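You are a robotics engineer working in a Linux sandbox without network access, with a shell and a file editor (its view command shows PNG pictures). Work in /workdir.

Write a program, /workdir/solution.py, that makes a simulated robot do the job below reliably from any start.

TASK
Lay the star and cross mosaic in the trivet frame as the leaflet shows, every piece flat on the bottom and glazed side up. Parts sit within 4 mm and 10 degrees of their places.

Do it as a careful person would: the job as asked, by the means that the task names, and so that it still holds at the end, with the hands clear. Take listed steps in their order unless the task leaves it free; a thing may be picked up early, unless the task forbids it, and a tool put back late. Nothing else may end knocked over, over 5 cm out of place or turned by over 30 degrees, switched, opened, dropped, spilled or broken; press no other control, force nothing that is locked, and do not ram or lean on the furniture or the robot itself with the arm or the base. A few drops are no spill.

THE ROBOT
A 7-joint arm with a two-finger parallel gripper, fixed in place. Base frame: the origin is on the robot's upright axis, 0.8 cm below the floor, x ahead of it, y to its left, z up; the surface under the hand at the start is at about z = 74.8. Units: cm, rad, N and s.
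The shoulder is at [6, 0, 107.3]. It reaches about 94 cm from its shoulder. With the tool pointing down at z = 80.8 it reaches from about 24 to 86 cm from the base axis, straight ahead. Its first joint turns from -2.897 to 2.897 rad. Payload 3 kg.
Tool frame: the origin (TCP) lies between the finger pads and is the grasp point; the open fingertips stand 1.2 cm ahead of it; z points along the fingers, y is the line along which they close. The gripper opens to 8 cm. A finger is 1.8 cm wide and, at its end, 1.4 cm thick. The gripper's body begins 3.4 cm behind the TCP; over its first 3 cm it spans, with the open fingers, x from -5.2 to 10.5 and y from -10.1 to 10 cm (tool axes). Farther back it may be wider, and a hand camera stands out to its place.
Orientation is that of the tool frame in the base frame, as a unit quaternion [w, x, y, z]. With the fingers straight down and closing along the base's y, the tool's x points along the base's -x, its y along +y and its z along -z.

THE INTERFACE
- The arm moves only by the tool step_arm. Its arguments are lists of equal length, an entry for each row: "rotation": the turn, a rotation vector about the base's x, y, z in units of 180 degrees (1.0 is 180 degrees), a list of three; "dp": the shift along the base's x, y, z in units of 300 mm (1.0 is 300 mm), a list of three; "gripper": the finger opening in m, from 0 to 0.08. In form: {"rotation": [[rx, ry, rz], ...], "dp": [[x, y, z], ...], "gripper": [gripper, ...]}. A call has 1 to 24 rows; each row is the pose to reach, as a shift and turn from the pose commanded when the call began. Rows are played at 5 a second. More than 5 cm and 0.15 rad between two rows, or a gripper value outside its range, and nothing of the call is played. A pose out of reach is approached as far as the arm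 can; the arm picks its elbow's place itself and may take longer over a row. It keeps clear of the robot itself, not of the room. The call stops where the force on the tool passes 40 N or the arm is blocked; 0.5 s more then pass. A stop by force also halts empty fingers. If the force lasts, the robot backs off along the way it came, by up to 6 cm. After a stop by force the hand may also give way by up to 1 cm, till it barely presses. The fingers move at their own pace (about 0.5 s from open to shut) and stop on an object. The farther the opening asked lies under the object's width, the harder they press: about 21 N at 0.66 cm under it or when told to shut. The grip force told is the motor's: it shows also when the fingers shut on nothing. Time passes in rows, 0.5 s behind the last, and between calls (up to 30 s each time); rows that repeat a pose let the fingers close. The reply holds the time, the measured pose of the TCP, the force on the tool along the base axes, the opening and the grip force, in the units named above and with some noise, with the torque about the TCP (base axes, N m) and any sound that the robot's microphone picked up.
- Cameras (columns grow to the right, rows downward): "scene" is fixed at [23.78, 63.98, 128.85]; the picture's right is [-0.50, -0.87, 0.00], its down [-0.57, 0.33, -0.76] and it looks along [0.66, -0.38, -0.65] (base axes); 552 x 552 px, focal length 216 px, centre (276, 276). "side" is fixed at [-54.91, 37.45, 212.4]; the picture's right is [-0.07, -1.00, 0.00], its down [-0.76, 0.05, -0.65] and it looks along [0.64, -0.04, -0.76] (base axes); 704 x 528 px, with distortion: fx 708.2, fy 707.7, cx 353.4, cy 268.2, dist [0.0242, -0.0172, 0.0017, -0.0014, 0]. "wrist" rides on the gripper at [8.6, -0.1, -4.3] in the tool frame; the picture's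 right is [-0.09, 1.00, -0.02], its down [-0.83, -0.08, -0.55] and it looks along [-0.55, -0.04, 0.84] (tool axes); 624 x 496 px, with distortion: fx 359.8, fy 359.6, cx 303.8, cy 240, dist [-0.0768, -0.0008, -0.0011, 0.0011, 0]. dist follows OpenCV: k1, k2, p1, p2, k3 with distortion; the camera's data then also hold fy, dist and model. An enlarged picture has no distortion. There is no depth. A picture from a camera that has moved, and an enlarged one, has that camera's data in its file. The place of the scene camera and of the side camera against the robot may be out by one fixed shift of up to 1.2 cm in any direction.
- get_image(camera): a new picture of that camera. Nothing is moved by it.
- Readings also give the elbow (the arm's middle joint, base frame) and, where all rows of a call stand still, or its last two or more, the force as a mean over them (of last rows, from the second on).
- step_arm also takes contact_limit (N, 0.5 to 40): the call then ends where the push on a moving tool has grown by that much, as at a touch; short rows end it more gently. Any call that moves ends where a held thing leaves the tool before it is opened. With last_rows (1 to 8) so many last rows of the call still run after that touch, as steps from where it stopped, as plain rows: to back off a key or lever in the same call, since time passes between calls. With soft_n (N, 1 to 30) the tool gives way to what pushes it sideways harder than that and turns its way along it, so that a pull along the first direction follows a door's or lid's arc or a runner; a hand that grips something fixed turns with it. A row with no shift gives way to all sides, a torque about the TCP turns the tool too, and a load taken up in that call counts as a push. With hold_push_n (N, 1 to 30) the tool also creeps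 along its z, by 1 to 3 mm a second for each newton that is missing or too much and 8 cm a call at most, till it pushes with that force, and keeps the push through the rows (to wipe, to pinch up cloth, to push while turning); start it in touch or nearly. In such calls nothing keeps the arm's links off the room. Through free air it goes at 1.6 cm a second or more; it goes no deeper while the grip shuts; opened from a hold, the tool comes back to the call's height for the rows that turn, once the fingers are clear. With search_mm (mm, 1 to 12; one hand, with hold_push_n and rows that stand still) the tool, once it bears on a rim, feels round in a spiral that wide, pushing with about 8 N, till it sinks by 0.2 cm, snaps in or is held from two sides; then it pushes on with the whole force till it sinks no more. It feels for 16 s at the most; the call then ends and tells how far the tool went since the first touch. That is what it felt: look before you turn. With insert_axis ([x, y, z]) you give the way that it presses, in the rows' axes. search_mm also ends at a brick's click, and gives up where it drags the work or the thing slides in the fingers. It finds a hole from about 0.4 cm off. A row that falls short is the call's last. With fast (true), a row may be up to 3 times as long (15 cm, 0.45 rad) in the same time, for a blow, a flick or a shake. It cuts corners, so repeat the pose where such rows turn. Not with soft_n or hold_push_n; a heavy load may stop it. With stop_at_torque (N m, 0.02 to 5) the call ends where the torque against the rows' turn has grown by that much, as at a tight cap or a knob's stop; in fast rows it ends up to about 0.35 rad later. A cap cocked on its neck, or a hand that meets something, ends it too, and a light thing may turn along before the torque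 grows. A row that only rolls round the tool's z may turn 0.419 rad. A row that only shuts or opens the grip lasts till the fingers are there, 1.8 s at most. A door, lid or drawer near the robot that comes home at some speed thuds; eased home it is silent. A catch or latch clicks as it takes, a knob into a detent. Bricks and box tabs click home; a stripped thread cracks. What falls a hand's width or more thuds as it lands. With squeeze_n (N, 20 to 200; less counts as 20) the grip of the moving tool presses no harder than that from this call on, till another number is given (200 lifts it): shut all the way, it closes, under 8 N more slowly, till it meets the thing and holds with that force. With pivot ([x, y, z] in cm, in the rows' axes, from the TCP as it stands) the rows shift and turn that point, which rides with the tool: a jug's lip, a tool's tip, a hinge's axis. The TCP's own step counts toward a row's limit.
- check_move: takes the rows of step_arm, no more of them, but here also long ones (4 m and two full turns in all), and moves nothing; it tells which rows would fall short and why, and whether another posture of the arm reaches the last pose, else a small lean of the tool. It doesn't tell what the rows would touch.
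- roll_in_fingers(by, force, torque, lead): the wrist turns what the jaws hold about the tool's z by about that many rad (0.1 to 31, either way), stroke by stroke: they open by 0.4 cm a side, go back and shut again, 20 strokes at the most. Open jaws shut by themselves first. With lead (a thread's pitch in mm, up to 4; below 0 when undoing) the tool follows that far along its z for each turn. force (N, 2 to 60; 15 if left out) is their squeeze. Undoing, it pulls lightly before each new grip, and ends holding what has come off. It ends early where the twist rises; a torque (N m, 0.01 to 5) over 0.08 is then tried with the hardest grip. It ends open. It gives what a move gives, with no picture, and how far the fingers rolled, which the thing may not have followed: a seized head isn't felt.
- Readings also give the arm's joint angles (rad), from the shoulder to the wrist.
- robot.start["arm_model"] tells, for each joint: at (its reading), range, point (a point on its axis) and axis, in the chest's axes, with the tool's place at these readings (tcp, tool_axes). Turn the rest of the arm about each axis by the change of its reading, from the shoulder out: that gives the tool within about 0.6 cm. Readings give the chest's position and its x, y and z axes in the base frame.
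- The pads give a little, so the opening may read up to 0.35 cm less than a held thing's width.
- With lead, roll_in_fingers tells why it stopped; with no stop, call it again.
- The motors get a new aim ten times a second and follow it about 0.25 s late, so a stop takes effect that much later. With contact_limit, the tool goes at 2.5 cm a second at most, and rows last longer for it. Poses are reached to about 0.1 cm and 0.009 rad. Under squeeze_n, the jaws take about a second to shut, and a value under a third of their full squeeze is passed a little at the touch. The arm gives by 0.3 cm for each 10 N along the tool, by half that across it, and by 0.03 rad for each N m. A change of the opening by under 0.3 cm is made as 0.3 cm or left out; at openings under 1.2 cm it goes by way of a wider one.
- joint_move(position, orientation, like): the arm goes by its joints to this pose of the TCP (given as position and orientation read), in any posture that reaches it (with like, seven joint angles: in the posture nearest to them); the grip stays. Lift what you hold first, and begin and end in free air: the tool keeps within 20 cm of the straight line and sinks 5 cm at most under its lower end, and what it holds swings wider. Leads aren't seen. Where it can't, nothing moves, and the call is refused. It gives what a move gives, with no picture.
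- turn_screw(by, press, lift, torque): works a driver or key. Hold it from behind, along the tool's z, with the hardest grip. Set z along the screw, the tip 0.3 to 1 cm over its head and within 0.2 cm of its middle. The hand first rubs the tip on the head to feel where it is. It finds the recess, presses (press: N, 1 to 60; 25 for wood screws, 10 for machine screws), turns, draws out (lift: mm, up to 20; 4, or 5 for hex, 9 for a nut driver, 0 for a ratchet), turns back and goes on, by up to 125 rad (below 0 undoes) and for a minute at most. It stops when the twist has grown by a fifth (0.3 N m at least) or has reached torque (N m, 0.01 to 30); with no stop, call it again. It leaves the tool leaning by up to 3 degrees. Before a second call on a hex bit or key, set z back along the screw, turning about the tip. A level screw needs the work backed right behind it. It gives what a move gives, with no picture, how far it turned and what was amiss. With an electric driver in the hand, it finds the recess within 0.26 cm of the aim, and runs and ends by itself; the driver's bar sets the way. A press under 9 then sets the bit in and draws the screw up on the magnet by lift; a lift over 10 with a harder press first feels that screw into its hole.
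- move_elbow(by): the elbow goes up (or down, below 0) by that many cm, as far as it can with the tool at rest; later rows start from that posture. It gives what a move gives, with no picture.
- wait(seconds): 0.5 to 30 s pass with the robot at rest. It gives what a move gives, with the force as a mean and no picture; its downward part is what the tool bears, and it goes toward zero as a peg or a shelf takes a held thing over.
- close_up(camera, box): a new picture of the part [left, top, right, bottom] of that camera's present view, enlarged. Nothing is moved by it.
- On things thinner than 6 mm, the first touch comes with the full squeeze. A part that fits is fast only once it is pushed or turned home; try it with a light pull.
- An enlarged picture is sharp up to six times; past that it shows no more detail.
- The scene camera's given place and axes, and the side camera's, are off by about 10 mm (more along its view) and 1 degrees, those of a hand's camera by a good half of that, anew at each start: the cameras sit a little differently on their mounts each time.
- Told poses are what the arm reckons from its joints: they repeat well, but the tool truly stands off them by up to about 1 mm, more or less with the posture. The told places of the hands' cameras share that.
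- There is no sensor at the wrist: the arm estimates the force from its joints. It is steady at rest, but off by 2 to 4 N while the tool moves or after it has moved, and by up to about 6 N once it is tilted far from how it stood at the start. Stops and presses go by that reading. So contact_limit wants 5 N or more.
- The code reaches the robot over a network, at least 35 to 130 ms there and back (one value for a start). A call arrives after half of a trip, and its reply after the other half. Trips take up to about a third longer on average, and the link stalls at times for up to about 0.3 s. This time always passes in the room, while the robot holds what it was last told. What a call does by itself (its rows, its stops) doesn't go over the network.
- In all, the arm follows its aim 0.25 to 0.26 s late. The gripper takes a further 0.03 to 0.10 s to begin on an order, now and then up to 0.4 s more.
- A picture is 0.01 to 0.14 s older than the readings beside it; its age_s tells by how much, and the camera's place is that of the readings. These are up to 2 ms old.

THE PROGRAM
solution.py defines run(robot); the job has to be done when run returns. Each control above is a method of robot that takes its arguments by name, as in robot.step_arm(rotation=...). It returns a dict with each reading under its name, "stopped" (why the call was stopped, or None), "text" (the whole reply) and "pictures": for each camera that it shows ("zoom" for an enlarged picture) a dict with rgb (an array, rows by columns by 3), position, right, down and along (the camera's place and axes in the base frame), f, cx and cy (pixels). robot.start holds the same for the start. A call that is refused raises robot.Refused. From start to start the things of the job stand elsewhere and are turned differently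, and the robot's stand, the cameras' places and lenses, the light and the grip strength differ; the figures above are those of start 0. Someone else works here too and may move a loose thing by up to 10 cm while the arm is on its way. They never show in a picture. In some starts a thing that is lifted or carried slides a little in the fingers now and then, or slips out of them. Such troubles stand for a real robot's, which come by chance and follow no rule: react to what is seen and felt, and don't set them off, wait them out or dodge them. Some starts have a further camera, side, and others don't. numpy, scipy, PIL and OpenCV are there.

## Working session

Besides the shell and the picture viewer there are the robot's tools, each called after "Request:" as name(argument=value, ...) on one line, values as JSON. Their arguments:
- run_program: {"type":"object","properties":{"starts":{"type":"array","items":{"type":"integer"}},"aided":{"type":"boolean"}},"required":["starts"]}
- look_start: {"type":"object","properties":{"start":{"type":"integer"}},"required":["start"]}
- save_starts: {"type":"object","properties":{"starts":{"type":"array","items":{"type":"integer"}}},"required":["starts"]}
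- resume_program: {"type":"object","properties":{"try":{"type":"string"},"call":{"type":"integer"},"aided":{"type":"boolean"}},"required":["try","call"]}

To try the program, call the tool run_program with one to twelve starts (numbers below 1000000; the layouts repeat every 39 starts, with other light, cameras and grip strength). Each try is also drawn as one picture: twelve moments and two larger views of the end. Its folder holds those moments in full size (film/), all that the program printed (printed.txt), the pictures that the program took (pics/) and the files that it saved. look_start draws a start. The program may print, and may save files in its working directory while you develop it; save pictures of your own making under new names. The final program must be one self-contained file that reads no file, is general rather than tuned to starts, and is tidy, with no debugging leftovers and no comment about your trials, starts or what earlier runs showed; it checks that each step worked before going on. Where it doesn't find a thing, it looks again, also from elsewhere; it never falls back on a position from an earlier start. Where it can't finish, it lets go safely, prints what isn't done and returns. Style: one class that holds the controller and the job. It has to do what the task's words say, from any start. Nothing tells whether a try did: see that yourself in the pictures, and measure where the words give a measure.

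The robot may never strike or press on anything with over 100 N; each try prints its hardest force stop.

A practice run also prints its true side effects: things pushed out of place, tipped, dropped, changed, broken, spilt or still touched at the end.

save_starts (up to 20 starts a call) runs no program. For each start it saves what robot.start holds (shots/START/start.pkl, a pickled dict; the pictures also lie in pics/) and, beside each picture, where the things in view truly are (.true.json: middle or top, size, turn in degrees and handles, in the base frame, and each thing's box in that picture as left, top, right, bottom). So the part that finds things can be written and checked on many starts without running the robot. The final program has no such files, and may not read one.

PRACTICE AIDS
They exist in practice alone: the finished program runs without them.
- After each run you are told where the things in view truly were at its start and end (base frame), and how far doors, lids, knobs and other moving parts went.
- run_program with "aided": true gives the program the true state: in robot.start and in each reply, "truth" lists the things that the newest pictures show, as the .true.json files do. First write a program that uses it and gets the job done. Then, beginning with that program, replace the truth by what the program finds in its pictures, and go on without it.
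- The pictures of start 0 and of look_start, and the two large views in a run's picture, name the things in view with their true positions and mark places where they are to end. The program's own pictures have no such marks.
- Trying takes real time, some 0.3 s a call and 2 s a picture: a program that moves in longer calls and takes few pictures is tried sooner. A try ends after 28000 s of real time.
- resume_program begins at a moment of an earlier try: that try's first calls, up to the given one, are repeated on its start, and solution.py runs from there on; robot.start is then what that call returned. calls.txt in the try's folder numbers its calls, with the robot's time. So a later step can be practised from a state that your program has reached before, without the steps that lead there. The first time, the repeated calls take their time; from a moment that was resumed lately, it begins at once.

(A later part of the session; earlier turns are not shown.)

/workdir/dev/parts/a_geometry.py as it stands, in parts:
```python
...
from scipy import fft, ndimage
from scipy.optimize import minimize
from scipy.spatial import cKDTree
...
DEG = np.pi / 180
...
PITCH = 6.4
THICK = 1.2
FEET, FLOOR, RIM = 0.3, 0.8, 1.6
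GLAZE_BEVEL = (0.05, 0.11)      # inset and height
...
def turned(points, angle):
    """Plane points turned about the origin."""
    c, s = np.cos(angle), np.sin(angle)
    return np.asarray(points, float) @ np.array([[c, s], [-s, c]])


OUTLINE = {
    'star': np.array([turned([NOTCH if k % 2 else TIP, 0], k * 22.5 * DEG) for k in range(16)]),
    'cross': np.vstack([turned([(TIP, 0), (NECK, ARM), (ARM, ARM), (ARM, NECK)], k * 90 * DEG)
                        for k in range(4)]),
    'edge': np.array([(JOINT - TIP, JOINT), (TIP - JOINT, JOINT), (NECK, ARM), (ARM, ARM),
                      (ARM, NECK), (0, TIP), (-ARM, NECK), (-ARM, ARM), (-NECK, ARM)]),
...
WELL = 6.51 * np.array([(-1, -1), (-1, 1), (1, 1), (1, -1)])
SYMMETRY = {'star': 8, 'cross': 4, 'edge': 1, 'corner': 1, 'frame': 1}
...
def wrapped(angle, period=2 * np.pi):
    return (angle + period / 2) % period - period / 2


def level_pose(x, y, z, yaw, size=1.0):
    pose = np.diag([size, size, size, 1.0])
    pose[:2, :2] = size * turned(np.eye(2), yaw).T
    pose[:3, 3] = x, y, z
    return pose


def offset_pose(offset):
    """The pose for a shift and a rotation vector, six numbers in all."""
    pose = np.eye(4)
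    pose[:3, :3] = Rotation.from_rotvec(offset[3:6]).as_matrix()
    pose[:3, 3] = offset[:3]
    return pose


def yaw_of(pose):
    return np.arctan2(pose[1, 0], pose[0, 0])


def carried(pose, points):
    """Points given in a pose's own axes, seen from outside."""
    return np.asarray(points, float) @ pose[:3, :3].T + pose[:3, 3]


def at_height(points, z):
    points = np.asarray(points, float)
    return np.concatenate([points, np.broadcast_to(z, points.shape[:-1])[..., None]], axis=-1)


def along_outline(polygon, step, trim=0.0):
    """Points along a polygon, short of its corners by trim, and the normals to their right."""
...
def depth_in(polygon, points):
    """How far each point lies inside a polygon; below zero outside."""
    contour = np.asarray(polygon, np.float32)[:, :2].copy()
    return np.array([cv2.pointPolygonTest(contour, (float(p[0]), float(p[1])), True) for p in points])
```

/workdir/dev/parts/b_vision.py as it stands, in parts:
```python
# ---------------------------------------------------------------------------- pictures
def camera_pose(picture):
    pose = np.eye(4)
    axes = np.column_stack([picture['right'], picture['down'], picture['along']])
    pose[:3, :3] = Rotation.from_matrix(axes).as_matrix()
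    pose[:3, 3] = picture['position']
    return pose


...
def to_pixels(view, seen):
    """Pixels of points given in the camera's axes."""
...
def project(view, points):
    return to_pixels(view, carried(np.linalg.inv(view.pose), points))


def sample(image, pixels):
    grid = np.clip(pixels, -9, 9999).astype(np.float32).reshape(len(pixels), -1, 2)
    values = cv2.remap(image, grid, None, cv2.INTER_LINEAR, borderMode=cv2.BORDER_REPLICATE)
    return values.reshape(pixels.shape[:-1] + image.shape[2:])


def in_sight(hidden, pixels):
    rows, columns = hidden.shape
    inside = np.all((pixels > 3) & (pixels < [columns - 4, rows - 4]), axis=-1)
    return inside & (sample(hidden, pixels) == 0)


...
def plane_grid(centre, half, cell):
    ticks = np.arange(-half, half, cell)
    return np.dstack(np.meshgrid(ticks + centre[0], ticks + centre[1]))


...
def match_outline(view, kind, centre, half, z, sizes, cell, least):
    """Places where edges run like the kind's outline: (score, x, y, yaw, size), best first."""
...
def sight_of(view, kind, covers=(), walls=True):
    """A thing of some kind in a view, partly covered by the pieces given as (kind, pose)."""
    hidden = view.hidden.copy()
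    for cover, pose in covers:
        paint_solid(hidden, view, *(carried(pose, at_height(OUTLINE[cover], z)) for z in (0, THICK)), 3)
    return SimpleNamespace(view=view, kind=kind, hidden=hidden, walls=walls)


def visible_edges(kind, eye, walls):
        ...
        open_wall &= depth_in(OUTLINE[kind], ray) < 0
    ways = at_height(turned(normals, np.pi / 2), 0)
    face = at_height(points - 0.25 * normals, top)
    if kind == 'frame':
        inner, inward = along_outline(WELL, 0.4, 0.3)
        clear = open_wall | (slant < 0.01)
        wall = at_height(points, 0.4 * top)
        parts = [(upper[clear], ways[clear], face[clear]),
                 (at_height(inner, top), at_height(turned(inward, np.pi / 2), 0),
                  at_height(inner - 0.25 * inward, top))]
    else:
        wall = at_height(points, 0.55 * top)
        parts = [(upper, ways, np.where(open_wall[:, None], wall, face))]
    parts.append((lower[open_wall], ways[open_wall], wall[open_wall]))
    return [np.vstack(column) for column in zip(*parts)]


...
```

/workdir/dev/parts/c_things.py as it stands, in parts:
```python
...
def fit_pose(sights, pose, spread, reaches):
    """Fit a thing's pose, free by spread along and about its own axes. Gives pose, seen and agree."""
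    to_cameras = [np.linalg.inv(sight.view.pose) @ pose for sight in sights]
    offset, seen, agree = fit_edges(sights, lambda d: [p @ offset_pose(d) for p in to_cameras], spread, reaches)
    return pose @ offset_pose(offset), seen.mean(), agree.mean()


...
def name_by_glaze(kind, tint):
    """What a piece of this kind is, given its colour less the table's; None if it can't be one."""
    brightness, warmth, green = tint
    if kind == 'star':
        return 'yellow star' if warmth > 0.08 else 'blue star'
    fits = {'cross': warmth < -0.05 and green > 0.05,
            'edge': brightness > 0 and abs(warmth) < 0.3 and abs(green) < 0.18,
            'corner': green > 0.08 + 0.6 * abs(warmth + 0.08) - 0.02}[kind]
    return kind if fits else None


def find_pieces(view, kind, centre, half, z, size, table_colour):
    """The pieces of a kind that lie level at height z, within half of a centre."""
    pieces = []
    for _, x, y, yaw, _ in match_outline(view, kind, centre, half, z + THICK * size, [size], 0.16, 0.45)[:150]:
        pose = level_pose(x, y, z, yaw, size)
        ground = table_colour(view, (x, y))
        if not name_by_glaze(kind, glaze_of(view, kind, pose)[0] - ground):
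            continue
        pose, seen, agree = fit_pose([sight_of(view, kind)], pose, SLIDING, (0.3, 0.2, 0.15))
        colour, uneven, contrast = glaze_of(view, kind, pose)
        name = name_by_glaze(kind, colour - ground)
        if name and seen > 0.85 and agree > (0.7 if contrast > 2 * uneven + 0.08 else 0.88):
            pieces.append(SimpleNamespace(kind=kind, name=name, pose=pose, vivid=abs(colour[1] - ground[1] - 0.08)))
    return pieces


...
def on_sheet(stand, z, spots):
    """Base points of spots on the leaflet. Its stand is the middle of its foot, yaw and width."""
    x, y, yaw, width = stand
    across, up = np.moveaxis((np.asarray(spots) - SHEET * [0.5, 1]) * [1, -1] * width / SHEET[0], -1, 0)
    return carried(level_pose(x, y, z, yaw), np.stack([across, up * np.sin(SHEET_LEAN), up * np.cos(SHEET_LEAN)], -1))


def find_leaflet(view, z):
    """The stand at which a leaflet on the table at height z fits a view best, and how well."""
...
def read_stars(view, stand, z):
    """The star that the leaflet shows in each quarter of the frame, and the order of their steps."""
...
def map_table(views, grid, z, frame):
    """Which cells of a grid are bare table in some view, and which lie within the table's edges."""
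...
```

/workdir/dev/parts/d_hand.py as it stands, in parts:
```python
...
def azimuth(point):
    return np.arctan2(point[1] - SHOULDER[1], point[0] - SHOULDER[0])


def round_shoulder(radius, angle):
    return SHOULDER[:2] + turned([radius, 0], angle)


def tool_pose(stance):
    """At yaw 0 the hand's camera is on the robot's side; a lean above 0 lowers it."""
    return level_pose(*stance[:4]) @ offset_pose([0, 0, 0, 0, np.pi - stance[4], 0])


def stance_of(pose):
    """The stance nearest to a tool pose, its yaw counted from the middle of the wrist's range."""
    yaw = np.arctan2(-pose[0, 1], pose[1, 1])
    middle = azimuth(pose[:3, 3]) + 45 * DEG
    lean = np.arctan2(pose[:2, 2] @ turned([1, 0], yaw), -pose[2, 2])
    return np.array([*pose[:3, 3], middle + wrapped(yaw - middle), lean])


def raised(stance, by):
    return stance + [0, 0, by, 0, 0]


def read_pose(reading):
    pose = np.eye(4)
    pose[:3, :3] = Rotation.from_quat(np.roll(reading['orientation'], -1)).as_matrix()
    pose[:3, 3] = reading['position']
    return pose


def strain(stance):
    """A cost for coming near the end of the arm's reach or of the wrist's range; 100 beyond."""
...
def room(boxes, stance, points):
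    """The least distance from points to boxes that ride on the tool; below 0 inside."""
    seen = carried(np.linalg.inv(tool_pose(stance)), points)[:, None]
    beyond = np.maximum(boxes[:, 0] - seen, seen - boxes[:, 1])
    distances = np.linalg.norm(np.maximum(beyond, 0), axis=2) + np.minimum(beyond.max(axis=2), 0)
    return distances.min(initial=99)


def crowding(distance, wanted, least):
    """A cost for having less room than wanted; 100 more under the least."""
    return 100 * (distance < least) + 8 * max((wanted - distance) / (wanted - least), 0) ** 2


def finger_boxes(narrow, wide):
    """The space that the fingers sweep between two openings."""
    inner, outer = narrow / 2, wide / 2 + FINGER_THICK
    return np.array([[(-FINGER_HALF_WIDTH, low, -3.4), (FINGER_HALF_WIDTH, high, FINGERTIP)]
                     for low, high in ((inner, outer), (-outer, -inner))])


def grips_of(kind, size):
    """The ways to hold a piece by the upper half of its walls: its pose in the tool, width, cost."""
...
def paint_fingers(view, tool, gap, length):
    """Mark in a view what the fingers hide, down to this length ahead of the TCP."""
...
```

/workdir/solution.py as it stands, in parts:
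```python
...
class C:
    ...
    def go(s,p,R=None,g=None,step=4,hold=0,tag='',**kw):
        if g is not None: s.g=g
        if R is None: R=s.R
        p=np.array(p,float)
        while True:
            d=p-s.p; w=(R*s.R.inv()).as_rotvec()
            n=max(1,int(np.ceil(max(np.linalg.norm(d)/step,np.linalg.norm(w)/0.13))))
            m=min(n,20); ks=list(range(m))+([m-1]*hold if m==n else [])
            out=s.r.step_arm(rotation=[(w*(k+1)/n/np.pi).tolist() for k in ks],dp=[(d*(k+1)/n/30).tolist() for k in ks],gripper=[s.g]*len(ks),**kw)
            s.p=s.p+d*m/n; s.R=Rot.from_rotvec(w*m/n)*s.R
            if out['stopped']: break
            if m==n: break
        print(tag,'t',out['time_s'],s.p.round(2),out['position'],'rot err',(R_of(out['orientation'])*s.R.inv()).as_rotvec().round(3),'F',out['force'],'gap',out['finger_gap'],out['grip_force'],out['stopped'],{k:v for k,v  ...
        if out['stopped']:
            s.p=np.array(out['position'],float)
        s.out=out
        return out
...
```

```bash
cd /workdir/dev; python - <<'E'
p='parts/a_geometry.py'; s=open(p).read()
s=s.replace("= 0.3, 0.8, 1.6","= 0.22, 0.8, 1.6").replace("6.51 *","6.5 *")
open(p,'w').write(s)
p='parts/b_vision.py'; s=open(p).read()
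s=s.replace("(at_height(inner, top), ","(at_height(inner, top - top_drop), ")
open(p,'w').write(s)
E
cat > parts/e_job.py <<'E'
# ---------------------------------------------------------------------------- the job
class MosaicJob:
    """Holds the robot, what it has seen so far, and the steps of the job."""

    def __init__(self, robot):
        self.robot = robot
        self.reading = robot.start
        self.commanded = read_pose(robot.start)
        self.stance = stance_of(self.commanded)
        self.opening = min(robot.start['finger_gap'], 8.0)
        self.mount = np.linalg.inv(self.commanded) @ camera_pose(robot.start['pictures']['wrist'])
        self.correction = np.eye(4)
        self.table = SHOULDER[2] - 33       # a first guess: the height of the robot's own plate
        self.size = 1.0
        self.frame = None
        self.leaflet = None
        self.grid = plane_grid(SHOULDER, 110, 0.5)
        self.bare = self.margin = None
        self.standing = np.zeros((0, 3))
        self.loose = []
        self.slots = []
        self.held = None

    # ------------------------------------------------------------------ moving
    def play(self, stances, **options):
        """Play stances as rows. False if the arm was stopped or fell short."""
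        for first in range(0, len(stances), 20):
            poses = [tool_pose(stance) for stance in stances[first:first + 20]]
            self.reading = self.robot.step_arm(
                rotation=[(Rotation.from_matrix(p[:3, :3] @ self.commanded[:3, :3].T).as_rotvec() / np.pi).tolist()
                          for p in poses],
                dp=[((p[:3, 3] - self.commanded[:3, 3]) / 30).tolist() for p in poses],
                gripper=[self.opening / 100] * len(poses), **options)
            if self.reading['stopped'] or any('out of reach' in key for key in self.reading):
                self.commanded = read_pose(self.reading)
                self.stance = stance_of(self.commanded)
                return False
            self.commanded = poses[-1]
        self.stance = np.array(stances[-1])
        return True

    @staticmethod
    def between(start, goal, step):
        way = goal - start
        rows = int(max(np.linalg.norm(way[:3]) / step, np.linalg.norm(way[3:]) / 0.12)) + 1
        return list(np.linspace(start, goal, rows + 1)[1:])

    def glide(self, goal, step=3.5, **options):
        return self.play(self.between(self.stance, goal, step), **options)

    def feel_to(self, goal, step):
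        """Move slowly and stop at a touch. True if nothing was touched."""
        return self.glide(goal, step, contact_limit=6)

    def set_fingers(self, opening):
        self.opening = float(np.clip(opening, 0, 8))
        self.play([self.stance] * 2)
        return self.reading['finger_gap']

    def lying(self, without=None):
        """Points on the upper edges of the frame and of the pieces."""
        things = [(piece.kind, piece.pose) for piece in self.loose if piece is not without] + self.laid()
        rings = [(OUTLINE[kind], THICK, pose) for kind, pose in things]
        if self.frame is not None:
            rings += [(OUTLINE['frame'], RIM, self.frame), (WELL, RIM, self.frame)]
        return np.vstack([np.zeros((0, 3))] + [carried(pose, at_height(along_outline(outline, 0.3)[0], top))
                                               for outline, top, pose in rings])

    def risk(self, stance):
        """A cost for a stance that is hard to reach or brings the hand near what stands on the table."""
        near = self.standing[np.linalg.norm(self.standing[:, :2] - stance[:2], axis=1) < 28]
        return strain(stance) + crowding(room(HAND, stance, near), 2.5, 0.6)

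    def inland(self, points):
        """How far points lie within the table's edges."""
        return sample(self.margin, (np.asarray(points)[:, :2] - self.grid[0, 0]) / 0.5)

    def travel(self, goal):
        """Go to a stance by a free way. A held piece stays low and over the table."""
        start = self.stance
        lowest = max(start[2], goal[2], self.table + (0 if self.held else 9))
        spots = [start[:2], goal[:2], (start[:2] + goal[:2]) / 2]
        spots += [round_shoulder(radius, azimuth(spot)) for spot in spots for radius in (70, 62, 54, 46)]
        best = None
        for rise, spot in itertools.product((0, 5, 12), [None] + spots):
            z = lowest + rise
            turn = [] if spot is None else [np.r_[spot, z, start[3:]], np.r_[spot, z, goal[3:]]]
            way = [start, np.r_[start[:2], z, start[3:]], *turn, np.r_[goal[:2], z, goal[3:]], goal]
            cost = (np.linalg.norm(np.diff(way, axis=0)[:, :3], axis=1).sum() / 20 + 0.3 * len(turn)
                    + (rise if self.held else 0))
            if best and cost >= best[0]:
                continue
            rows = [row for a, b in zip(way, way[1:]) for row in self.between(a, b, 2.0)]
            cost += max(max(map(self.risk, rows)) - max(self.risk(start), self.risk(goal)), 0)
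            if self.held:
                cost += 2 * max(min(5, *self.inland([start, goal])) - self.inland(rows).min(), 0)
            if not best or cost < best[0]:
                best = cost, way
        for stance in best[1][1:]:
            if np.abs(stance - self.stance).max() > 1e-3 and not self.glide(stance, 2.5 if self.held else 4.0):
                return False
        return True

    # ------------------------------------------------------------------ looking
    def snap(self, around=None):
        """A view from the hand's camera, enlarged round the given points if there are any."""
        tool = read_pose(self.reading)
        if around is None:
            picture = self.robot.get_image(camera='wrist')['pictures']['wrist']
        else:
            whole = make_view(self.robot.start['pictures']['wrist'], self.correction)
            whole.pose = tool @ self.mount @ self.correction
            pixels, extent = project(whole, around), np.array(whole.hidden.shape[::-1])
            half = extent / 2 * np.clip((np.ptp(pixels, axis=0) / extent).max() + 0.1, 0.2, 1)
            middle = np.clip((pixels.min(axis=0) + pixels.max(axis=0)) / 2, half, extent - half)
            box = np.r_[middle - half, middle + half].round().astype(int).tolist()
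            picture = self.robot.close_up(camera='wrist', box=box)['pictures']['zoom']
        view = make_view(picture, self.correction)
        view.tool, view.gap = view.told @ np.linalg.inv(self.mount), self.reading['finger_gap']
        return self.corrected(view)

    def corrected(self, view):
        view.pose = view.told @ self.correction
        view.hidden[:] = 0
        paint_fingers(view, view.tool, view.gap, 0.6 if self.held else FINGERTIP)
        return view

    def aimed(self, point, yaw, lean, distance):
        """The stance from which the hand's camera looks at a point."""
        sighted = carried(tool_pose([0, 0, 0, yaw, lean]) @ self.mount, [0, 0, distance])
        return np.r_[point - sighted, yaw, lean]

    def overlook(self, angle, radius=62, height=35, lean=-17 * DEG):
        self.travel(np.r_[round_shoulder(radius, angle), self.table + height, angle, lean])
        return self.snap()

    def look_down_on(self, point, distance, yaw=None):
        """View a point as steeply as the arm can, with the tool's yaw near the one given."""
        yaw = self.stance[3] if yaw is None else yaw
        stances = [self.aimed(point, yaw + turn * DEG, lean * DEG, distance)
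                   for turn in range(-300, 301, 30) for lean in (-32, -20, -10, 0, 10)]
        self.travel(min(stances, key=lambda s: self.risk(s) + 10 * s[4] + abs(s[3] - yaw)))
        return self.snap()

    def table_colour(self, view, spot):
        """The colour that the bare table has in a view, near a spot."""
        cells = self.grid[::3, ::3][self.bare[::3, ::3]]
        pixels = project(view, at_height(cells[np.argsort(np.linalg.norm(cells - spot, axis=1))[:300]], self.table))
        pixels = pixels[in_sight(view.hidden, pixels)][:80]
        return np.median(sample(view.colours, pixels) if len(pixels) else view.colours[::9, ::9].reshape(-1, 3), axis=0)

    # ------------------------------------------------------------------ getting to know the table
    def find_frame(self):
        """Look round from above until the frame shows."""
        first = azimuth(self.stance)
        toward_front = -1 if first > 30 * DEG else 1
        angles = [first + toward_front * turn * DEG for turn in (0, 25, 50, 75, -25, 100, -50, 125, -75, 150)]
        for radius, angle in itertools.product((60, 48), [a for a in angles if abs(a) < 125 * DEG]):
            view = self.overlook(angle, radius)
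            found = match_outline(view, 'frame', round_shoulder(radius, angle), 45, self.table + RIM,
                                  np.arange(0.86, 1.17, 0.05), 0.4, 0.66)
            if found:
                _, x, y, yaw, self.size = found[0]
                self.frame = level_pose(x, y, self.table, yaw, self.size)
                return
        raise RuntimeError('the trivet frame was not found')

    def read_leaflet(self):
        """Find the leaflet and list the slots in the order of its steps. Gives the view of it."""
        for turn in (0, -12, 12, -30, 30, -50, 50):
            view = self.overlook(azimuth(self.frame[:3, 3]) + turn * DEG, radius=52, lean=28 * DEG)
            self.leaflet, likeness = find_leaflet(view, self.table)
            stars, steps = read_stars(view, self.leaflet, self.table)
            if (likeness > 0.68 and set(steps) == {'blue star', 'yellow star'}
                    and all(list(stars.values()).count(name) == 2 for name in steps)):
                break
        else:
            raise RuntimeError('the leaflet could not be read')
        quarters = np.arange(4) * 90 * DEG
        places = [('corner', turned([-PITCH, -PITCH], yaw), yaw) for yaw in quarters]
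        places += [('edge', turned([0, -PITCH], yaw), yaw) for yaw in quarters]
        places += [(name, np.multiply(quarter, PITCH / 2), 0)
                   for name in steps for quarter in stars if stars[quarter] == name]
        places += [('cross', (0, 0), 0)]
        self.slots = [SimpleNamespace(name=name, kind=name.split()[-1], place=level_pose(*spot, FLOOR, yaw), lies=None)
                      for name, spot, yaw in places]
        self.standing = self.leaflet_points()
        return view

    def leaflet_points(self):
        spots = np.dstack(np.meshgrid(np.linspace(0, SHEET[0], 31), np.linspace(0, SHEET[1], 22))).reshape(-1, 2)
        return on_sheet(self.leaflet, self.table, spots) + at_height(turned([0, -0.5], self.leaflet[2]), 0)

    def calibrate(self):
        """Measure the camera's mount, the kit's size and the table's height on the empty frame."""
        views, sighted = [], []
        centre = self.frame[:3, 3] + [0, 0, RIM]
        for turn, lean, distance in ((-85, 0, 21), (-20, -25, 29), (40, 0, 15), (110, 0, 24), (180, -25, 19)):
            stances = [self.aimed(centre, azimuth(centre) + turn * DEG, tilt * DEG, distance + more)
                       for more in (0, 4, 8) for tilt in (lean, 0, -30)]
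            self.travel(min(stances, key=lambda stance: max(self.risk(stance), 0.5)))
            view = self.snap()
            found = match_outline(view, 'frame', centre, 26, centre[2],
                                  self.size * np.arange(0.88, 1.13, 0.03), 0.3, 0.45)
            if found:
                _, x, y, yaw, size = found[0]
                pose, _, agree = fit_pose([sight_of(view, 'frame')], level_pose(x, y, self.table, yaw, size),
                                          (1, 1, 1, 0.03, 0.03, 0.1), (0.7, 0.5, 0.3, 0.2))
                if agree > 0.8:
                    views.append(view)
                    sighted.append(project(view, carried(pose, at_height(OUTLINE['frame'], RIM))))
        if len(views) < 4 or not self.fit_mount(views, sighted, self.table, 1.5):
            return False
        return self.fit_mount(views, sighted, self.touch_floor() - FLOOR * self.size, 0.01)

    def fit_mount(self, views, sighted, table, doubt):
        """Make the views of the frame agree, with the table's height known to within doubt."""
        spread = np.array([0.5, 0.5, 0.7, 0.01, 0.01, 0.01, 2, 2, doubt, 0.1, 0.1])
        guess = np.r_[np.zeros(6), self.frame[:2, 3], table, yaw_of(self.frame), self.size]

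        def to_cameras(numbers):
            return [np.linalg.inv(view.told @ offset_pose(numbers)) @ level_pose(*numbers[6:]) for view in views]

        def misses(scaled):
            corners = [to_pixels(view, carried(pose, at_height(OUTLINE['frame'], RIM)))
                       for view, pose in zip(views, to_cameras(guess + scaled * spread))]
            return np.r_[np.ravel(np.subtract(corners, sighted)), scaled]

        rough = guess + least_squares(misses, np.zeros(len(guess)), loss='soft_l1').x * spread
        fine, _, agree = fit_edges([sight_of(view, 'frame') for view in views], lambda d: to_cameras(rough + d),
                                   spread, (0.25, 0.2, 0.15, 0.15))
        if agree.min() < 0.7:
            return False
        numbers = rough + fine
        self.correction, self.frame = offset_pose(numbers), level_pose(*numbers[6:])
        self.table, self.size = numbers[8], numbers[10]
        return True

    def touch_floor(self):
        """The height of the frame's bottom, felt with the shut fingers."""
        x, y, z = carried(self.frame, [0, 0, FLOOR])
        touch = min((np.array([x, y, z + FINGERTIP, self.stance[3] - turn * DEG, 0]) for turn in range(0, 270, 30)),
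                    key=self.risk)
        self.travel(raised(touch, 4))
        self.feel_to(raised(touch, 0.7), 0.3)
        touched = not self.feel_to(raised(touch, -1), 0.06)
        height = self.reading['position'][2] - FINGERTIP
        self.glide(raised(touch, 8))
        if not touched:
            raise RuntimeError("the frame's bottom was not felt where it was seen")
        return height

    def survey(self):
        """Map the table round the frame: the loose pieces, and what else stands there."""
        views = [self.overlook(azimuth(self.frame[:3, 3]) + turn * DEG) for turn in (56, 32, 8, -16, -40)]
        self.bare, top = map_table(views, self.grid, self.table, self.frame)
        self.margin = 0.5 * ndimage.distance_transform_edt(top).astype(np.float32)
        for view in views:
            self.notice(view, round_shoulder(62, azimuth(view.pose[:3, 3])), 38)
        other = top & ~self.bare
        known = np.vstack([self.lying(), self.leaflet_points(), carried(self.frame, at_height(WELL / 2, 0))])
        other[other] = cKDTree(known[:, :2]).query(self.grid[other])[0] > 3
        labels, _ = ndimage.label(ndimage.binary_opening(other, np.ones((4, 4))))
        large = (np.bincount(labels.ravel()) * 0.5 ** 2 > 60)[labels]
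        rim = (labels > 0) & ~ndimage.binary_erosion(labels > 0)
        self.standing = np.vstack([self.leaflet_points()]
                                  + [at_height(self.grid[rim & large][::3], self.table + z) for z in (2, 6, 10)])

    def notice(self, view, centre, half):
        """Add the loose pieces that a view shows on the table round a centre. Gives them."""
        def overlap(a, b):
            points, normals = along_outline(OUTLINE[a.kind], 0.8)
            core = carried(np.linalg.inv(b.pose) @ a.pose, at_height(points - 0.3 * normals, 0))
            return depth_in(OUTLINE[b.kind], core).max() > 0

        found = []
        for kind in ('star', 'cross', 'edge', 'corner'):
            for piece in find_pieces(view, kind, centre, half, self.table, self.size, self.table_colour):
                across, behind = turned(piece.pose[:2, 3] - self.leaflet[:2], -self.leaflet[2])
                printed = behind > 0 and abs(across) < self.leaflet[3] / 2 + behind / 2
                if not printed and not any(overlap(piece, other) for other in
                                           found + [SimpleNamespace(kind='frame', pose=self.frame)]):
                    found.append(piece)
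        for piece in found:
            for old in [old for old in self.loose if overlap(piece, old)]:
                self.forget(old)
                if old.kind == piece.kind and old.vivid > piece.vivid:
                    piece.name, piece.vivid = old.name, old.vivid
        self.loose += found
        return found

    def forget(self, piece):
        self.loose = [other for other in self.loose if other is not piece]

    def search(self, name, near):
        """Look for a loose piece, first round a point and then all over the table."""
        def known():
            return any(piece.name == name for piece in self.loose)

        if near is not None:
            self.notice(self.look_down_on(np.r_[near[:2], self.table], 30), near, 24)
        middle = azimuth(self.frame[:3, 3])
        for (radius, height, lean), turns in (((52, 28, -25), (55, 30, 5, -20, -45)),
                                              ((72, 26, -5), (-36, -18, 0, 18, 36, 54))):
            for turn in turns:
                if not known():
                    view = self.overlook(middle + turn * DEG, radius, height, lean * DEG)
                    self.notice(view, round_shoulder(radius, middle + turn * DEG), 32)
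        return known()

    def locate_frame(self, view, covers=()):
        """Fit the frame in a view, wherever near its last place it now is."""
        sight = sight_of(view, 'frame', [*covers, *self.laid()])
        free = (0.5, 0.5, 0.03, 0, 0, 0.05)
        pose, seen, agree = fit_pose([sight], self.frame, free, (0.4, 0.25, 0.15, 0.1))
        if agree < 0.6:
            sight = sight_of(view, 'frame', covers)
            found = match_outline(view, 'frame', self.frame[:2, 3], 30, self.table + RIM * self.size,
                                  [self.size], 0.25, 0.4)
            fits = [fit_pose([sight], level_pose(x, y, self.table, yaw, size), free, (0.5, 0.3, 0.15, 0.1))
                    for _, x, y, yaw, size in found[:1]]
            pose, seen, agree = fits[0] if fits else (None, 0, 0)
        if agree < 0.6 or seen < 0.25:
            return False
        self.frame = pose
        return True

    # ------------------------------------------------------------------ planning
    def laid(self):
        return [(slot.kind, self.frame @ slot.lies) for slot in self.slots if slot.lies is not None]

    def cost_at(self, stance, lying):
        return self.risk(stance) + crowding(room(HAND[:3], stance, lying), 0.8, 0.2)

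    def pick_costs(self, piece, grips):
        """For each grip, what it costs to take a piece with it."""
        lying = self.lying(without=piece)
        lying = lying[np.linalg.norm(lying[:, :2] - piece.pose[:2, 3], axis=1) < 16]
        costs = []
        for grip in grips:
            stance = stance_of(piece.pose @ np.linalg.inv(grip.held))
            space = room(finger_boxes(grip.width, grip.width + 0.6), stance, lying)
            costs.append(self.cost_at(stance, lying) + crowding(space, 0.6, 0.02))
        return np.array(costs)

    def place_options(self, slots, grips):
        """For each grip, the cheapest way to lay a piece with it: (cost, slot, pose in the frame)."""
        lying = self.lying()[::3]
        options = []
        for grip in grips:
            ways = [(slot, slot.place @ level_pose(0, 0, 0, 2 * np.pi * k / SYMMETRY[slot.kind]))
                    for slot in slots for k in range(SYMMETRY[slot.kind])]
            stances = [stance_of(self.frame @ place @ np.linalg.inv(grip.held)) for _, place in ways]
            costs = [self.cost_at(s, lying) + 0.3 * abs(s[3] - azimuth(s) - 45 * DEG) for s in stances]
            options.append((min(costs) + grip.cost, *ways[int(np.argmin(costs))]))
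        return options

    def plan(self, name):
        """Choose the next piece and its grip. Without a slot, it is to be put down and taken anew."""
        slots = [slot for slot in self.slots if slot.name == name and slot.lies is None]
        grips = grips_of(slots[0].kind, self.size)
        options = self.place_options(slots, grips)
        laying = np.array([option[0] for option in options])
        plans = []
        for piece in self.loose:
            if piece.name == name:
                picking = self.pick_costs(piece, grips)
                direct = int(np.argmin(picking + laying))
                plans.append((picking[direct] + laying[direct], piece, grips[direct], *options[direct][1:]))
                picking = picking + [0.3 * grip.cost for grip in grips]
                plans.append((picking.min() + laying.min() + 5, piece, grips[int(picking.argmin())], None, None))
        return min(plans, key=lambda plan: plan[0])[1:]

    def resting_place(self):
        """A free place on the table from which the held piece is easy to lay."""
        piece = self.held
        cells = self.grid[::4, ::4][self.bare[::4, ::4]]
        awkward = (2 * np.maximum(9 - cKDTree(self.lying()[:, :2]).query(cells)[0], 0) ** 2
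                   + np.maximum(15 - cKDTree(self.standing[:, :2]).query(cells)[0], 0) ** 2
                   + 2 * np.maximum(10 - self.inland(cells), 0) ** 2
                   + np.maximum(np.abs(np.linalg.norm(cells - SHOULDER[:2], axis=1) - 60) - 12, 0) ** 2
                   + 0.1 * np.linalg.norm(cells - self.stance[:2], axis=1))
        grips = grips_of(piece.kind, self.size)
        slots = [slot for slot in self.slots if slot.name == piece.name and slot.lies is None]
        laying = np.array([option[0] for option in self.place_options(slots, grips)])
        lying = self.lying()

        def cost(pose):
            stance = stance_of(pose @ np.linalg.inv(piece.grip.held))
            later = self.pick_costs(SimpleNamespace(pose=pose), grips) + laying
            return self.cost_at(stance, lying) + 0.3 * abs(stance[3] - self.stance[3]) + later.min()

        return min((level_pose(*cells[awkward.argmin()], self.table, yaw * DEG, self.size)
                    for yaw in range(0, 360, 25)), key=cost)

    # ------------------------------------------------------------------ handling a piece
    def take(self, piece, grip):
        """Look at a piece once more, grip it and lift it a little."""
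        self.opening = min(grip.width + 1.4, 8.0)
        if not self.travel(raised(stance_of(piece.pose @ np.linalg.inv(grip.held)), 7)):
            return False
        expected = piece.pose
        found = self.notice(self.snap(), expected[:2, 3], 16)
        self.forget(piece)
        period = 2 * np.pi / SYMMETRY[piece.kind]
        for seen in found:
            turn = wrapped(yaw_of(seen.pose) - yaw_of(expected), period)
            if seen.name == piece.name and np.linalg.norm((seen.pose - expected)[:2, 3]) < 0.6 and abs(turn) < 0.15:
                piece = seen
                break
        else:
            self.search(piece.name, expected[:3, 3])
            return False
        stance = stance_of(level_pose(*piece.pose[:3, 3], yaw_of(expected) + turn, self.size) @ np.linalg.inv(grip.held))
        space = room(finger_boxes(grip.width, grip.width), stance, self.lying(without=piece))
        self.opening = min(grip.width + np.clip(space, 0.5, 1.4), 8.0)
        if not (self.glide(raised(stance, 2), 1.5) and self.feel_to(stance, 0.2)):
            self.glide(raised(self.stance, 4), 1.0)
            return False
        piece.grip = SimpleNamespace(held=grip.held, width=grip.width)
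        if abs(self.set_fingers(0) + 0.1 - grip.width) > 0.35:
            self.set_fingers(grip.width + 1.4)
            self.glide(raised(stance, 4), 1.0)
            return False
        self.forget(piece)
        self.held = piece
        self.glide(raised(stance, self.table + 3.6 - piece.pose[2, 3]), 0.7)
        return self.still_held()

    def still_held(self):
        if self.held and self.reading['finger_gap'] < 0.3:
            self.held = None
        return self.held is not None

    def measure_held(self):
        """See how the piece sits in the fingers now."""
        piece = self.held
        pose = read_pose(self.reading) @ piece.grip.held
        view = self.snap(np.vstack([carried(pose, at_height(OUTLINE[piece.kind], z)) for z in (0, THICK)]))
        sight = sight_of(view, piece.kind)
        to_pads = np.linalg.inv(view.pose) @ view.tool @ level_pose(0, 0, 1, 0)

        def fitted(slide):
            start = offset_pose(slide) @ level_pose(0, 0, -1, 0) @ piece.grip.held
            offset, _, agree = fit_edges([sight], lambda d: [to_pads @ offset_pose(d) @ start],
                                         (0.2, 0.03, 0.1, 0.01, 0.08, 0.03), (0.3, 0.2, 0.15, 0.1, 0.1))
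            return agree[0], level_pose(0, 0, 1, 0) @ offset_pose(offset) @ start

        agree, held = fitted(np.zeros(6))
        if agree < 0.75:
            slides = itertools.product((0, -0.4, 0.4, -0.8, 0.8), (0, 0.3), (0, -0.2, 0.2, -0.4, 0.4))
            agree, held = max((fitted([x, 0, z, 0, pitch, 0]) for x, z, pitch in slides), key=lambda fit: fit[0])
        if agree > 0.55:
            piece.grip.held = held
        return agree > 0.55

    def let_go(self):
        self.set_fingers(self.reading['finger_gap'] + 0.8)
        self.held = None
        self.glide(raised(self.stance, 1.5), 0.5)

    def put_down(self):
        """Put the held piece on a free part of the table."""
        piece, pose = self.held, self.resting_place()
        self.travel(raised(stance_of(pose @ np.linalg.inv(piece.grip.held)), 3.6))
        if self.still_held():
            self.measure_held()
            self.feel_to(raised(stance_of(pose @ np.linalg.inv(piece.grip.held)), 0.1), 0.2)
            self.let_go()
        self.glide(raised(self.stance, 6))
        self.notice(self.snap(), pose[:2, 3], 16)

    def lay(self, slot, place):
        """Carry the held piece over its slot, line it up by sight and lower it in."""
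        piece = self.held

        def seated():
            return stance_of(self.frame @ place @ np.linalg.inv(piece.grip.held))

        for _ in range(4):
            self.travel(raised(seated(), 3.6 - FLOOR * self.size))
            if not (self.still_held() and self.measure_held()) or self.risk(seated()) > 100:
                return False
            view = self.snap()
            before = self.frame
            if not self.locate_frame(view, [(piece.kind, view.tool @ piece.grip.held)]):
                return False
            if np.linalg.norm((self.frame - before)[:3, 3]) > 0.5:
                continue
            goal = seated()
            fingers, lying = finger_boxes(piece.grip.width, piece.grip.width + 0.8), self.lying()
            drop = next((by for by in np.arange(0.1, 1.2, 0.03) if room(fingers, raised(goal, by), lying) > 0.12), 1.2)
            if self.lower(goal, drop):
                self.let_go()
                return True
            self.glide(raised(self.stance, 1.5), 0.5)
        return False

    def lower(self, goal, drop):
        """Come down to drop above a stance, taking out what the arm is off by. False at a snag."""
        lead = np.zeros(5)
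        clear = THICK * self.size + 0.25
        for height in np.linspace(clear + 0.6, clear, 4):
            if not self.feel_to(raised(goal, height) + lead, 0.2):
                return False
            off = raised(goal, height)[:3] - self.reading['position']
            lead[:3] += 0.5 * off
        self.feel_to(raised(goal, drop) + lead, 0.1)
        return self.still_held() and self.reading['position'][2] < goal[2] + drop + 0.2

    def inspect(self, slot, view):
        """Note how the piece of a slot lies, if it lies there flat. Gives how far it is off."""
        nominal = self.frame @ slot.place
        pose, seen, agree = fit_pose([sight_of(view, slot.kind, walls=False)], nominal, SLIDING, (0.3, 0.2, 0.15, 0.1))
        corners = at_height(OUTLINE[slot.kind], 0)
        off = np.linalg.norm(carried(pose, corners) - carried(nominal, corners), axis=1).max()
        slot.lies = np.linalg.inv(self.frame) @ pose if seen > 0.5 and agree > 0.5 and off < 0.35 else None
        return slot.lies is not None

    def lay_one(self, name):
        if not self.search(name, None):
            raise RuntimeError(f'no loose {name} was found')
        piece, grip, slot, place = self.plan(name)
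        if not self.take(piece, grip):
            return
        if slot and self.lay(slot, place):
            self.glide(raised(self.stance, 7))
            view = self.snap()
            self.locate_frame(view)
            self.inspect(slot, view)
        elif self.held:
            self.put_down()
            if slot:
                self.locate_frame(self.look_down_on(self.frame[:3, 3], 32))

    def work(self):
        self.opening = 0.0
        self.find_frame()
        leaflet_view = self.read_leaflet()
        for _ in range(3):
            if self.calibrate():
                break
            self.find_frame()
        else:
            raise RuntimeError('the views of the frame do not agree')
        self.leaflet, _ = find_leaflet(self.corrected(leaflet_view), self.table)
        self.survey()
        for _ in range(40):
            empty = [slot for slot in self.slots if slot.lies is None]
            if not empty:
                break
            self.lay_one(empty[0].name)
        view = self.look_down_on(self.frame[:3, 3], 24)
        self.locate_frame(view)
        for slot in self.slots:
            self.inspect(slot, view)


def run(robot):
    MosaicJob(robot).work()
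E
sed -i 's/from scipy.optimize import minimize/from scipy.optimize import least_squares, minimize/' parts/a_geometry.py
cat > parts/z_debug.py <<'E'


# ======================= debugging tail
import pickle, time, traceback, functools
_LOG = []; _PICS = []; _JOB = [None]
np.set_printoptions(precision=2, suppress=True, linewidth=250)
def _f(a):
    if isinstance(a, np.ndarray) and a.shape == (4, 4):
        return 'P(%.2f %.2f %.2f y%.1f t%.1f)' % (*a[:3, 3], yaw_of(a) / DEG, np.degrees(np.arccos(min(1, abs(a[2, 2]) / np.linalg.norm(a[:3, 2])))))
    if isinstance(a, np.ndarray) and a.shape == (5,): return 'S(%.2f %.2f %.2f y%.1f l%.1f)' % (*a[:3], *(a[3:] / DEG))
    if isinstance(a, SimpleNamespace):
        if hasattr(a, 'colours'): return 'view%d' % getattr(a, 'n', -1)
        return '<' + ' '.join(_f(v) for k, v in vars(a).items() if k in ('name', 'pose', 'place', 'width', 'cost', 'held')) + '>'
    if isinstance(a, (list, tuple)): return '[' + ', '.join(_f(x) for x in a[:13]) + ']'
    if isinstance(a, (float, np.floating)): return '%.2f' % a
    return str(a)[:60].replace('\n', '')
def _log(*a): _LOG.append('%6.1f ' % _JOB[0].reading['time_s'] + ' '.join(x if isinstance(x, str) else _f(x) for x in a))
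def _wrap(name, after=None, args=True):
    if not hasattr(MosaicJob, name): return
    old = getattr(MosaicJob, name)
    def new(self, *a, **k):
        r = old(self, *a, **k)
        _log(name, *(a if args else ()), '->', r, *(after(self, *a) if after else ()))
        return r
    setattr(MosaicJob, name, new)
for _n in 'plan take lay put_down search notice touch_floor resting_place lay_one recover find_astray retrieve press_home nudge review right_piece'.split(): _wrap(_n)
_wrap('find_frame', lambda s: (s.frame, s.size)); _wrap('read_leaflet', lambda s: (s.leaflet, [x.name for x in s.slots[8:12]]))
_wrap('fit_mount', lambda s, *a: (len(a[0]), s.correction, s.frame, '%.4f' % s.size), False)
_wrap('survey', lambda s: (sorted(p.name for p in s.loose), len(s.loose), len(s.standing)))
_wrap('set_fingers'); _wrap('measure_held', lambda s: (s.held.grip.held,) if s.held else ())
_wrap('locate_frame', lambda s, *a: (s.frame,), False)
_wrap('lower', lambda s, g, d: ('off mm', 10 * (np.array(s.reading['position']) - raised(g, d)[:3])))
_wrap('inspect', lambda s, slot, *a: ('RES', np.linalg.inv(slot.place) @ slot.lies if slot.lies is not None else None))
_play = MosaicJob.play
def _p(self, st, **k):
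    r = _play(self, st, **k)
    if not r: _log('!! STOP', st[-1], 'at', self.stance, str(self.reading['stopped']), self.reading['force'], [x for x in self.reading if 'reach' in x])
    else: _log('   move', st[-1], 'err', 10 * (np.array(self.reading['position']) - st[-1][:3]), (stance_of(read_pose(self.reading)) - st[-1])[3:] / DEG, 'gap', self.reading['finger_gap'], 'F', self.reading['force'])
    if any('sound' in x or 'heard' in x for x in self.reading): _log('!! SOUND', str({x: v for x, v in self.reading.items() if 'sound' in x or 'heard' in x}))
    return r
MosaicJob.play = _p
_mv = make_view
def make_view(picture, correction):
    v = _mv(picture, correction); v.picture = picture; return v
_snap = MosaicJob.snap
def _s(self, *a, **k):
    v = _snap(self, *a, **k); v.n = len(_PICS)
    _PICS.append(dict(picture=v.picture, correction=self.correction, tool=v.tool, gap=v.gap, frame=self.frame, size=self.size, table=self.table, laid=self.laid(), t=self.reading['time_s'],
                      held=(self.held.kind, self.held.grip.held) if self.held else None)); _log('   snap', v)
    return v
MosaicJob.snap = _s
_fe = fit_edges
def fit_edges(sights, *a):
    r = _fe(sights, *a)
    who = [f.name for f in traceback.extract_stack()[-4:]]
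    if 'find_pieces' not in who and 'find_astray' not in who: _log('   fit', sights[0].kind, r[0] * 10, r[1], r[2])
    return r
def run(robot):
    job = _JOB[0] = MosaicJob(robot); t0 = time.process_time()
    try:
        getattr(job, 'run', job.work)()
    except Exception:
        _LOG.append('!! ' + traceback.format_exc()); print(traceback.format_exc()[-400:])
    open('log.txt', 'w').write('\n'.join(_LOG) + '\n')
    state = {k: v for k, v in vars(job).items() if k not in ('robot', 'reading')}
    pickle.dump((_PICS, state), open('log.pkl', 'wb'))
    print('cpu %.0f pics %d stops %d' % (time.process_time() - t0, len(_PICS), sum('!!' in l for l in _LOG)))
E
cat > mk.sh <<'E'
#!/bin/bash
cd /workdir/dev
if [ "$1" = final ]; then cat parts/[a-y]_*.py > ../solution.py; else cat parts/[a-z]_*.py > ../solution.py; fi
python -m py_compile ../solution.py && wc -l ../solution.py
E
chmod +x mk.sh; ./mk.sh
```

```text
1183 ../solution.py
```

Request:
run_program(starts=[0])

```text
start 0: the program ran to its end; ended at 164 s after 138 calls; force stops 0; side effects: none; picture: runs/008_start0/film.png
truly, at the start (base frame, cm): trivet frame middle [57.5, 26.3, 75.6], turned -29.0 degrees; corner piece middle [35.5, 34.4, 75.4], turned -23.0 degrees; edge piece middle [46.5, 63.6, 75.4], turned 100.0 degrees; star piece middle [27.9, 42.4, 75.4], turned 152.0 degrees; corner piece middle [71.1, 42.0, 75.4], turned 16.0 degrees; edge piece middle [67.1, 11.6, 75.4], turned -110.0 degrees; star piece middle [40.8, 31.4, 75.4], turned -47.0 degrees; corner piece middle [65.6, 1.9, 75.4], turned -161.0 degrees; edge piece middle [73.1, 7.6, 75.4], turned -27.0 degrees; star piece middle [56.5, 45.8, 75.4], turned -3.0 degrees; corner piece middle [75.2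, -7.2, 75.4], turned -164.0 degrees; edge piece middle [46.8, 18.9, 75.4], turned -106.0 degrees; star piece middle [43.3, 48.3, 75.4], turned 153.0 degrees; cross piece middle [73.5, 18.3, 75.4], turned -155.0 degrees
truly, at the end (base frame, cm): trivet frame middle [57.5, 26.3, 75.6], turned -29.0 degrees; corner piece middle [35.5, 34.4, 75.4], turned -23.0 degrees; edge piece middle [46.5, 63.6, 75.4], turned 100.0 degrees; star piece middle [27.9, 42.4, 75.4], turned 152.0 degrees; corner piece middle [71.1, 42.0, 75.4], turned 16.0 degrees; edge piece middle [67.1, 11.6, 75.4], turned -110.0 degrees; star piece middle [40.8, 31.4, 75.4], turned -47.0 degrees; corner piece middle [65.6, 1.9, 75.4], turned -161.0 degrees; edge piece middle [73.1, 7.6, 75.4], turned -27.0 degrees; star piece middle [56.5, 45.8, 75.4], turned -3.0 degrees; edge piece middle [46.8, 18.9, 75.4], turned -106.0 degrees; star piece middle [43.3, 48.3, 75.4], turned 153.0 degrees; cross piece middle [73.5, 18.3, 75.4], turned -155.0 degrees; leaflet middle [81.1, 52.5, 88.4], turned -41.0 degrees
cpu 15 pics 19 stops 42
```

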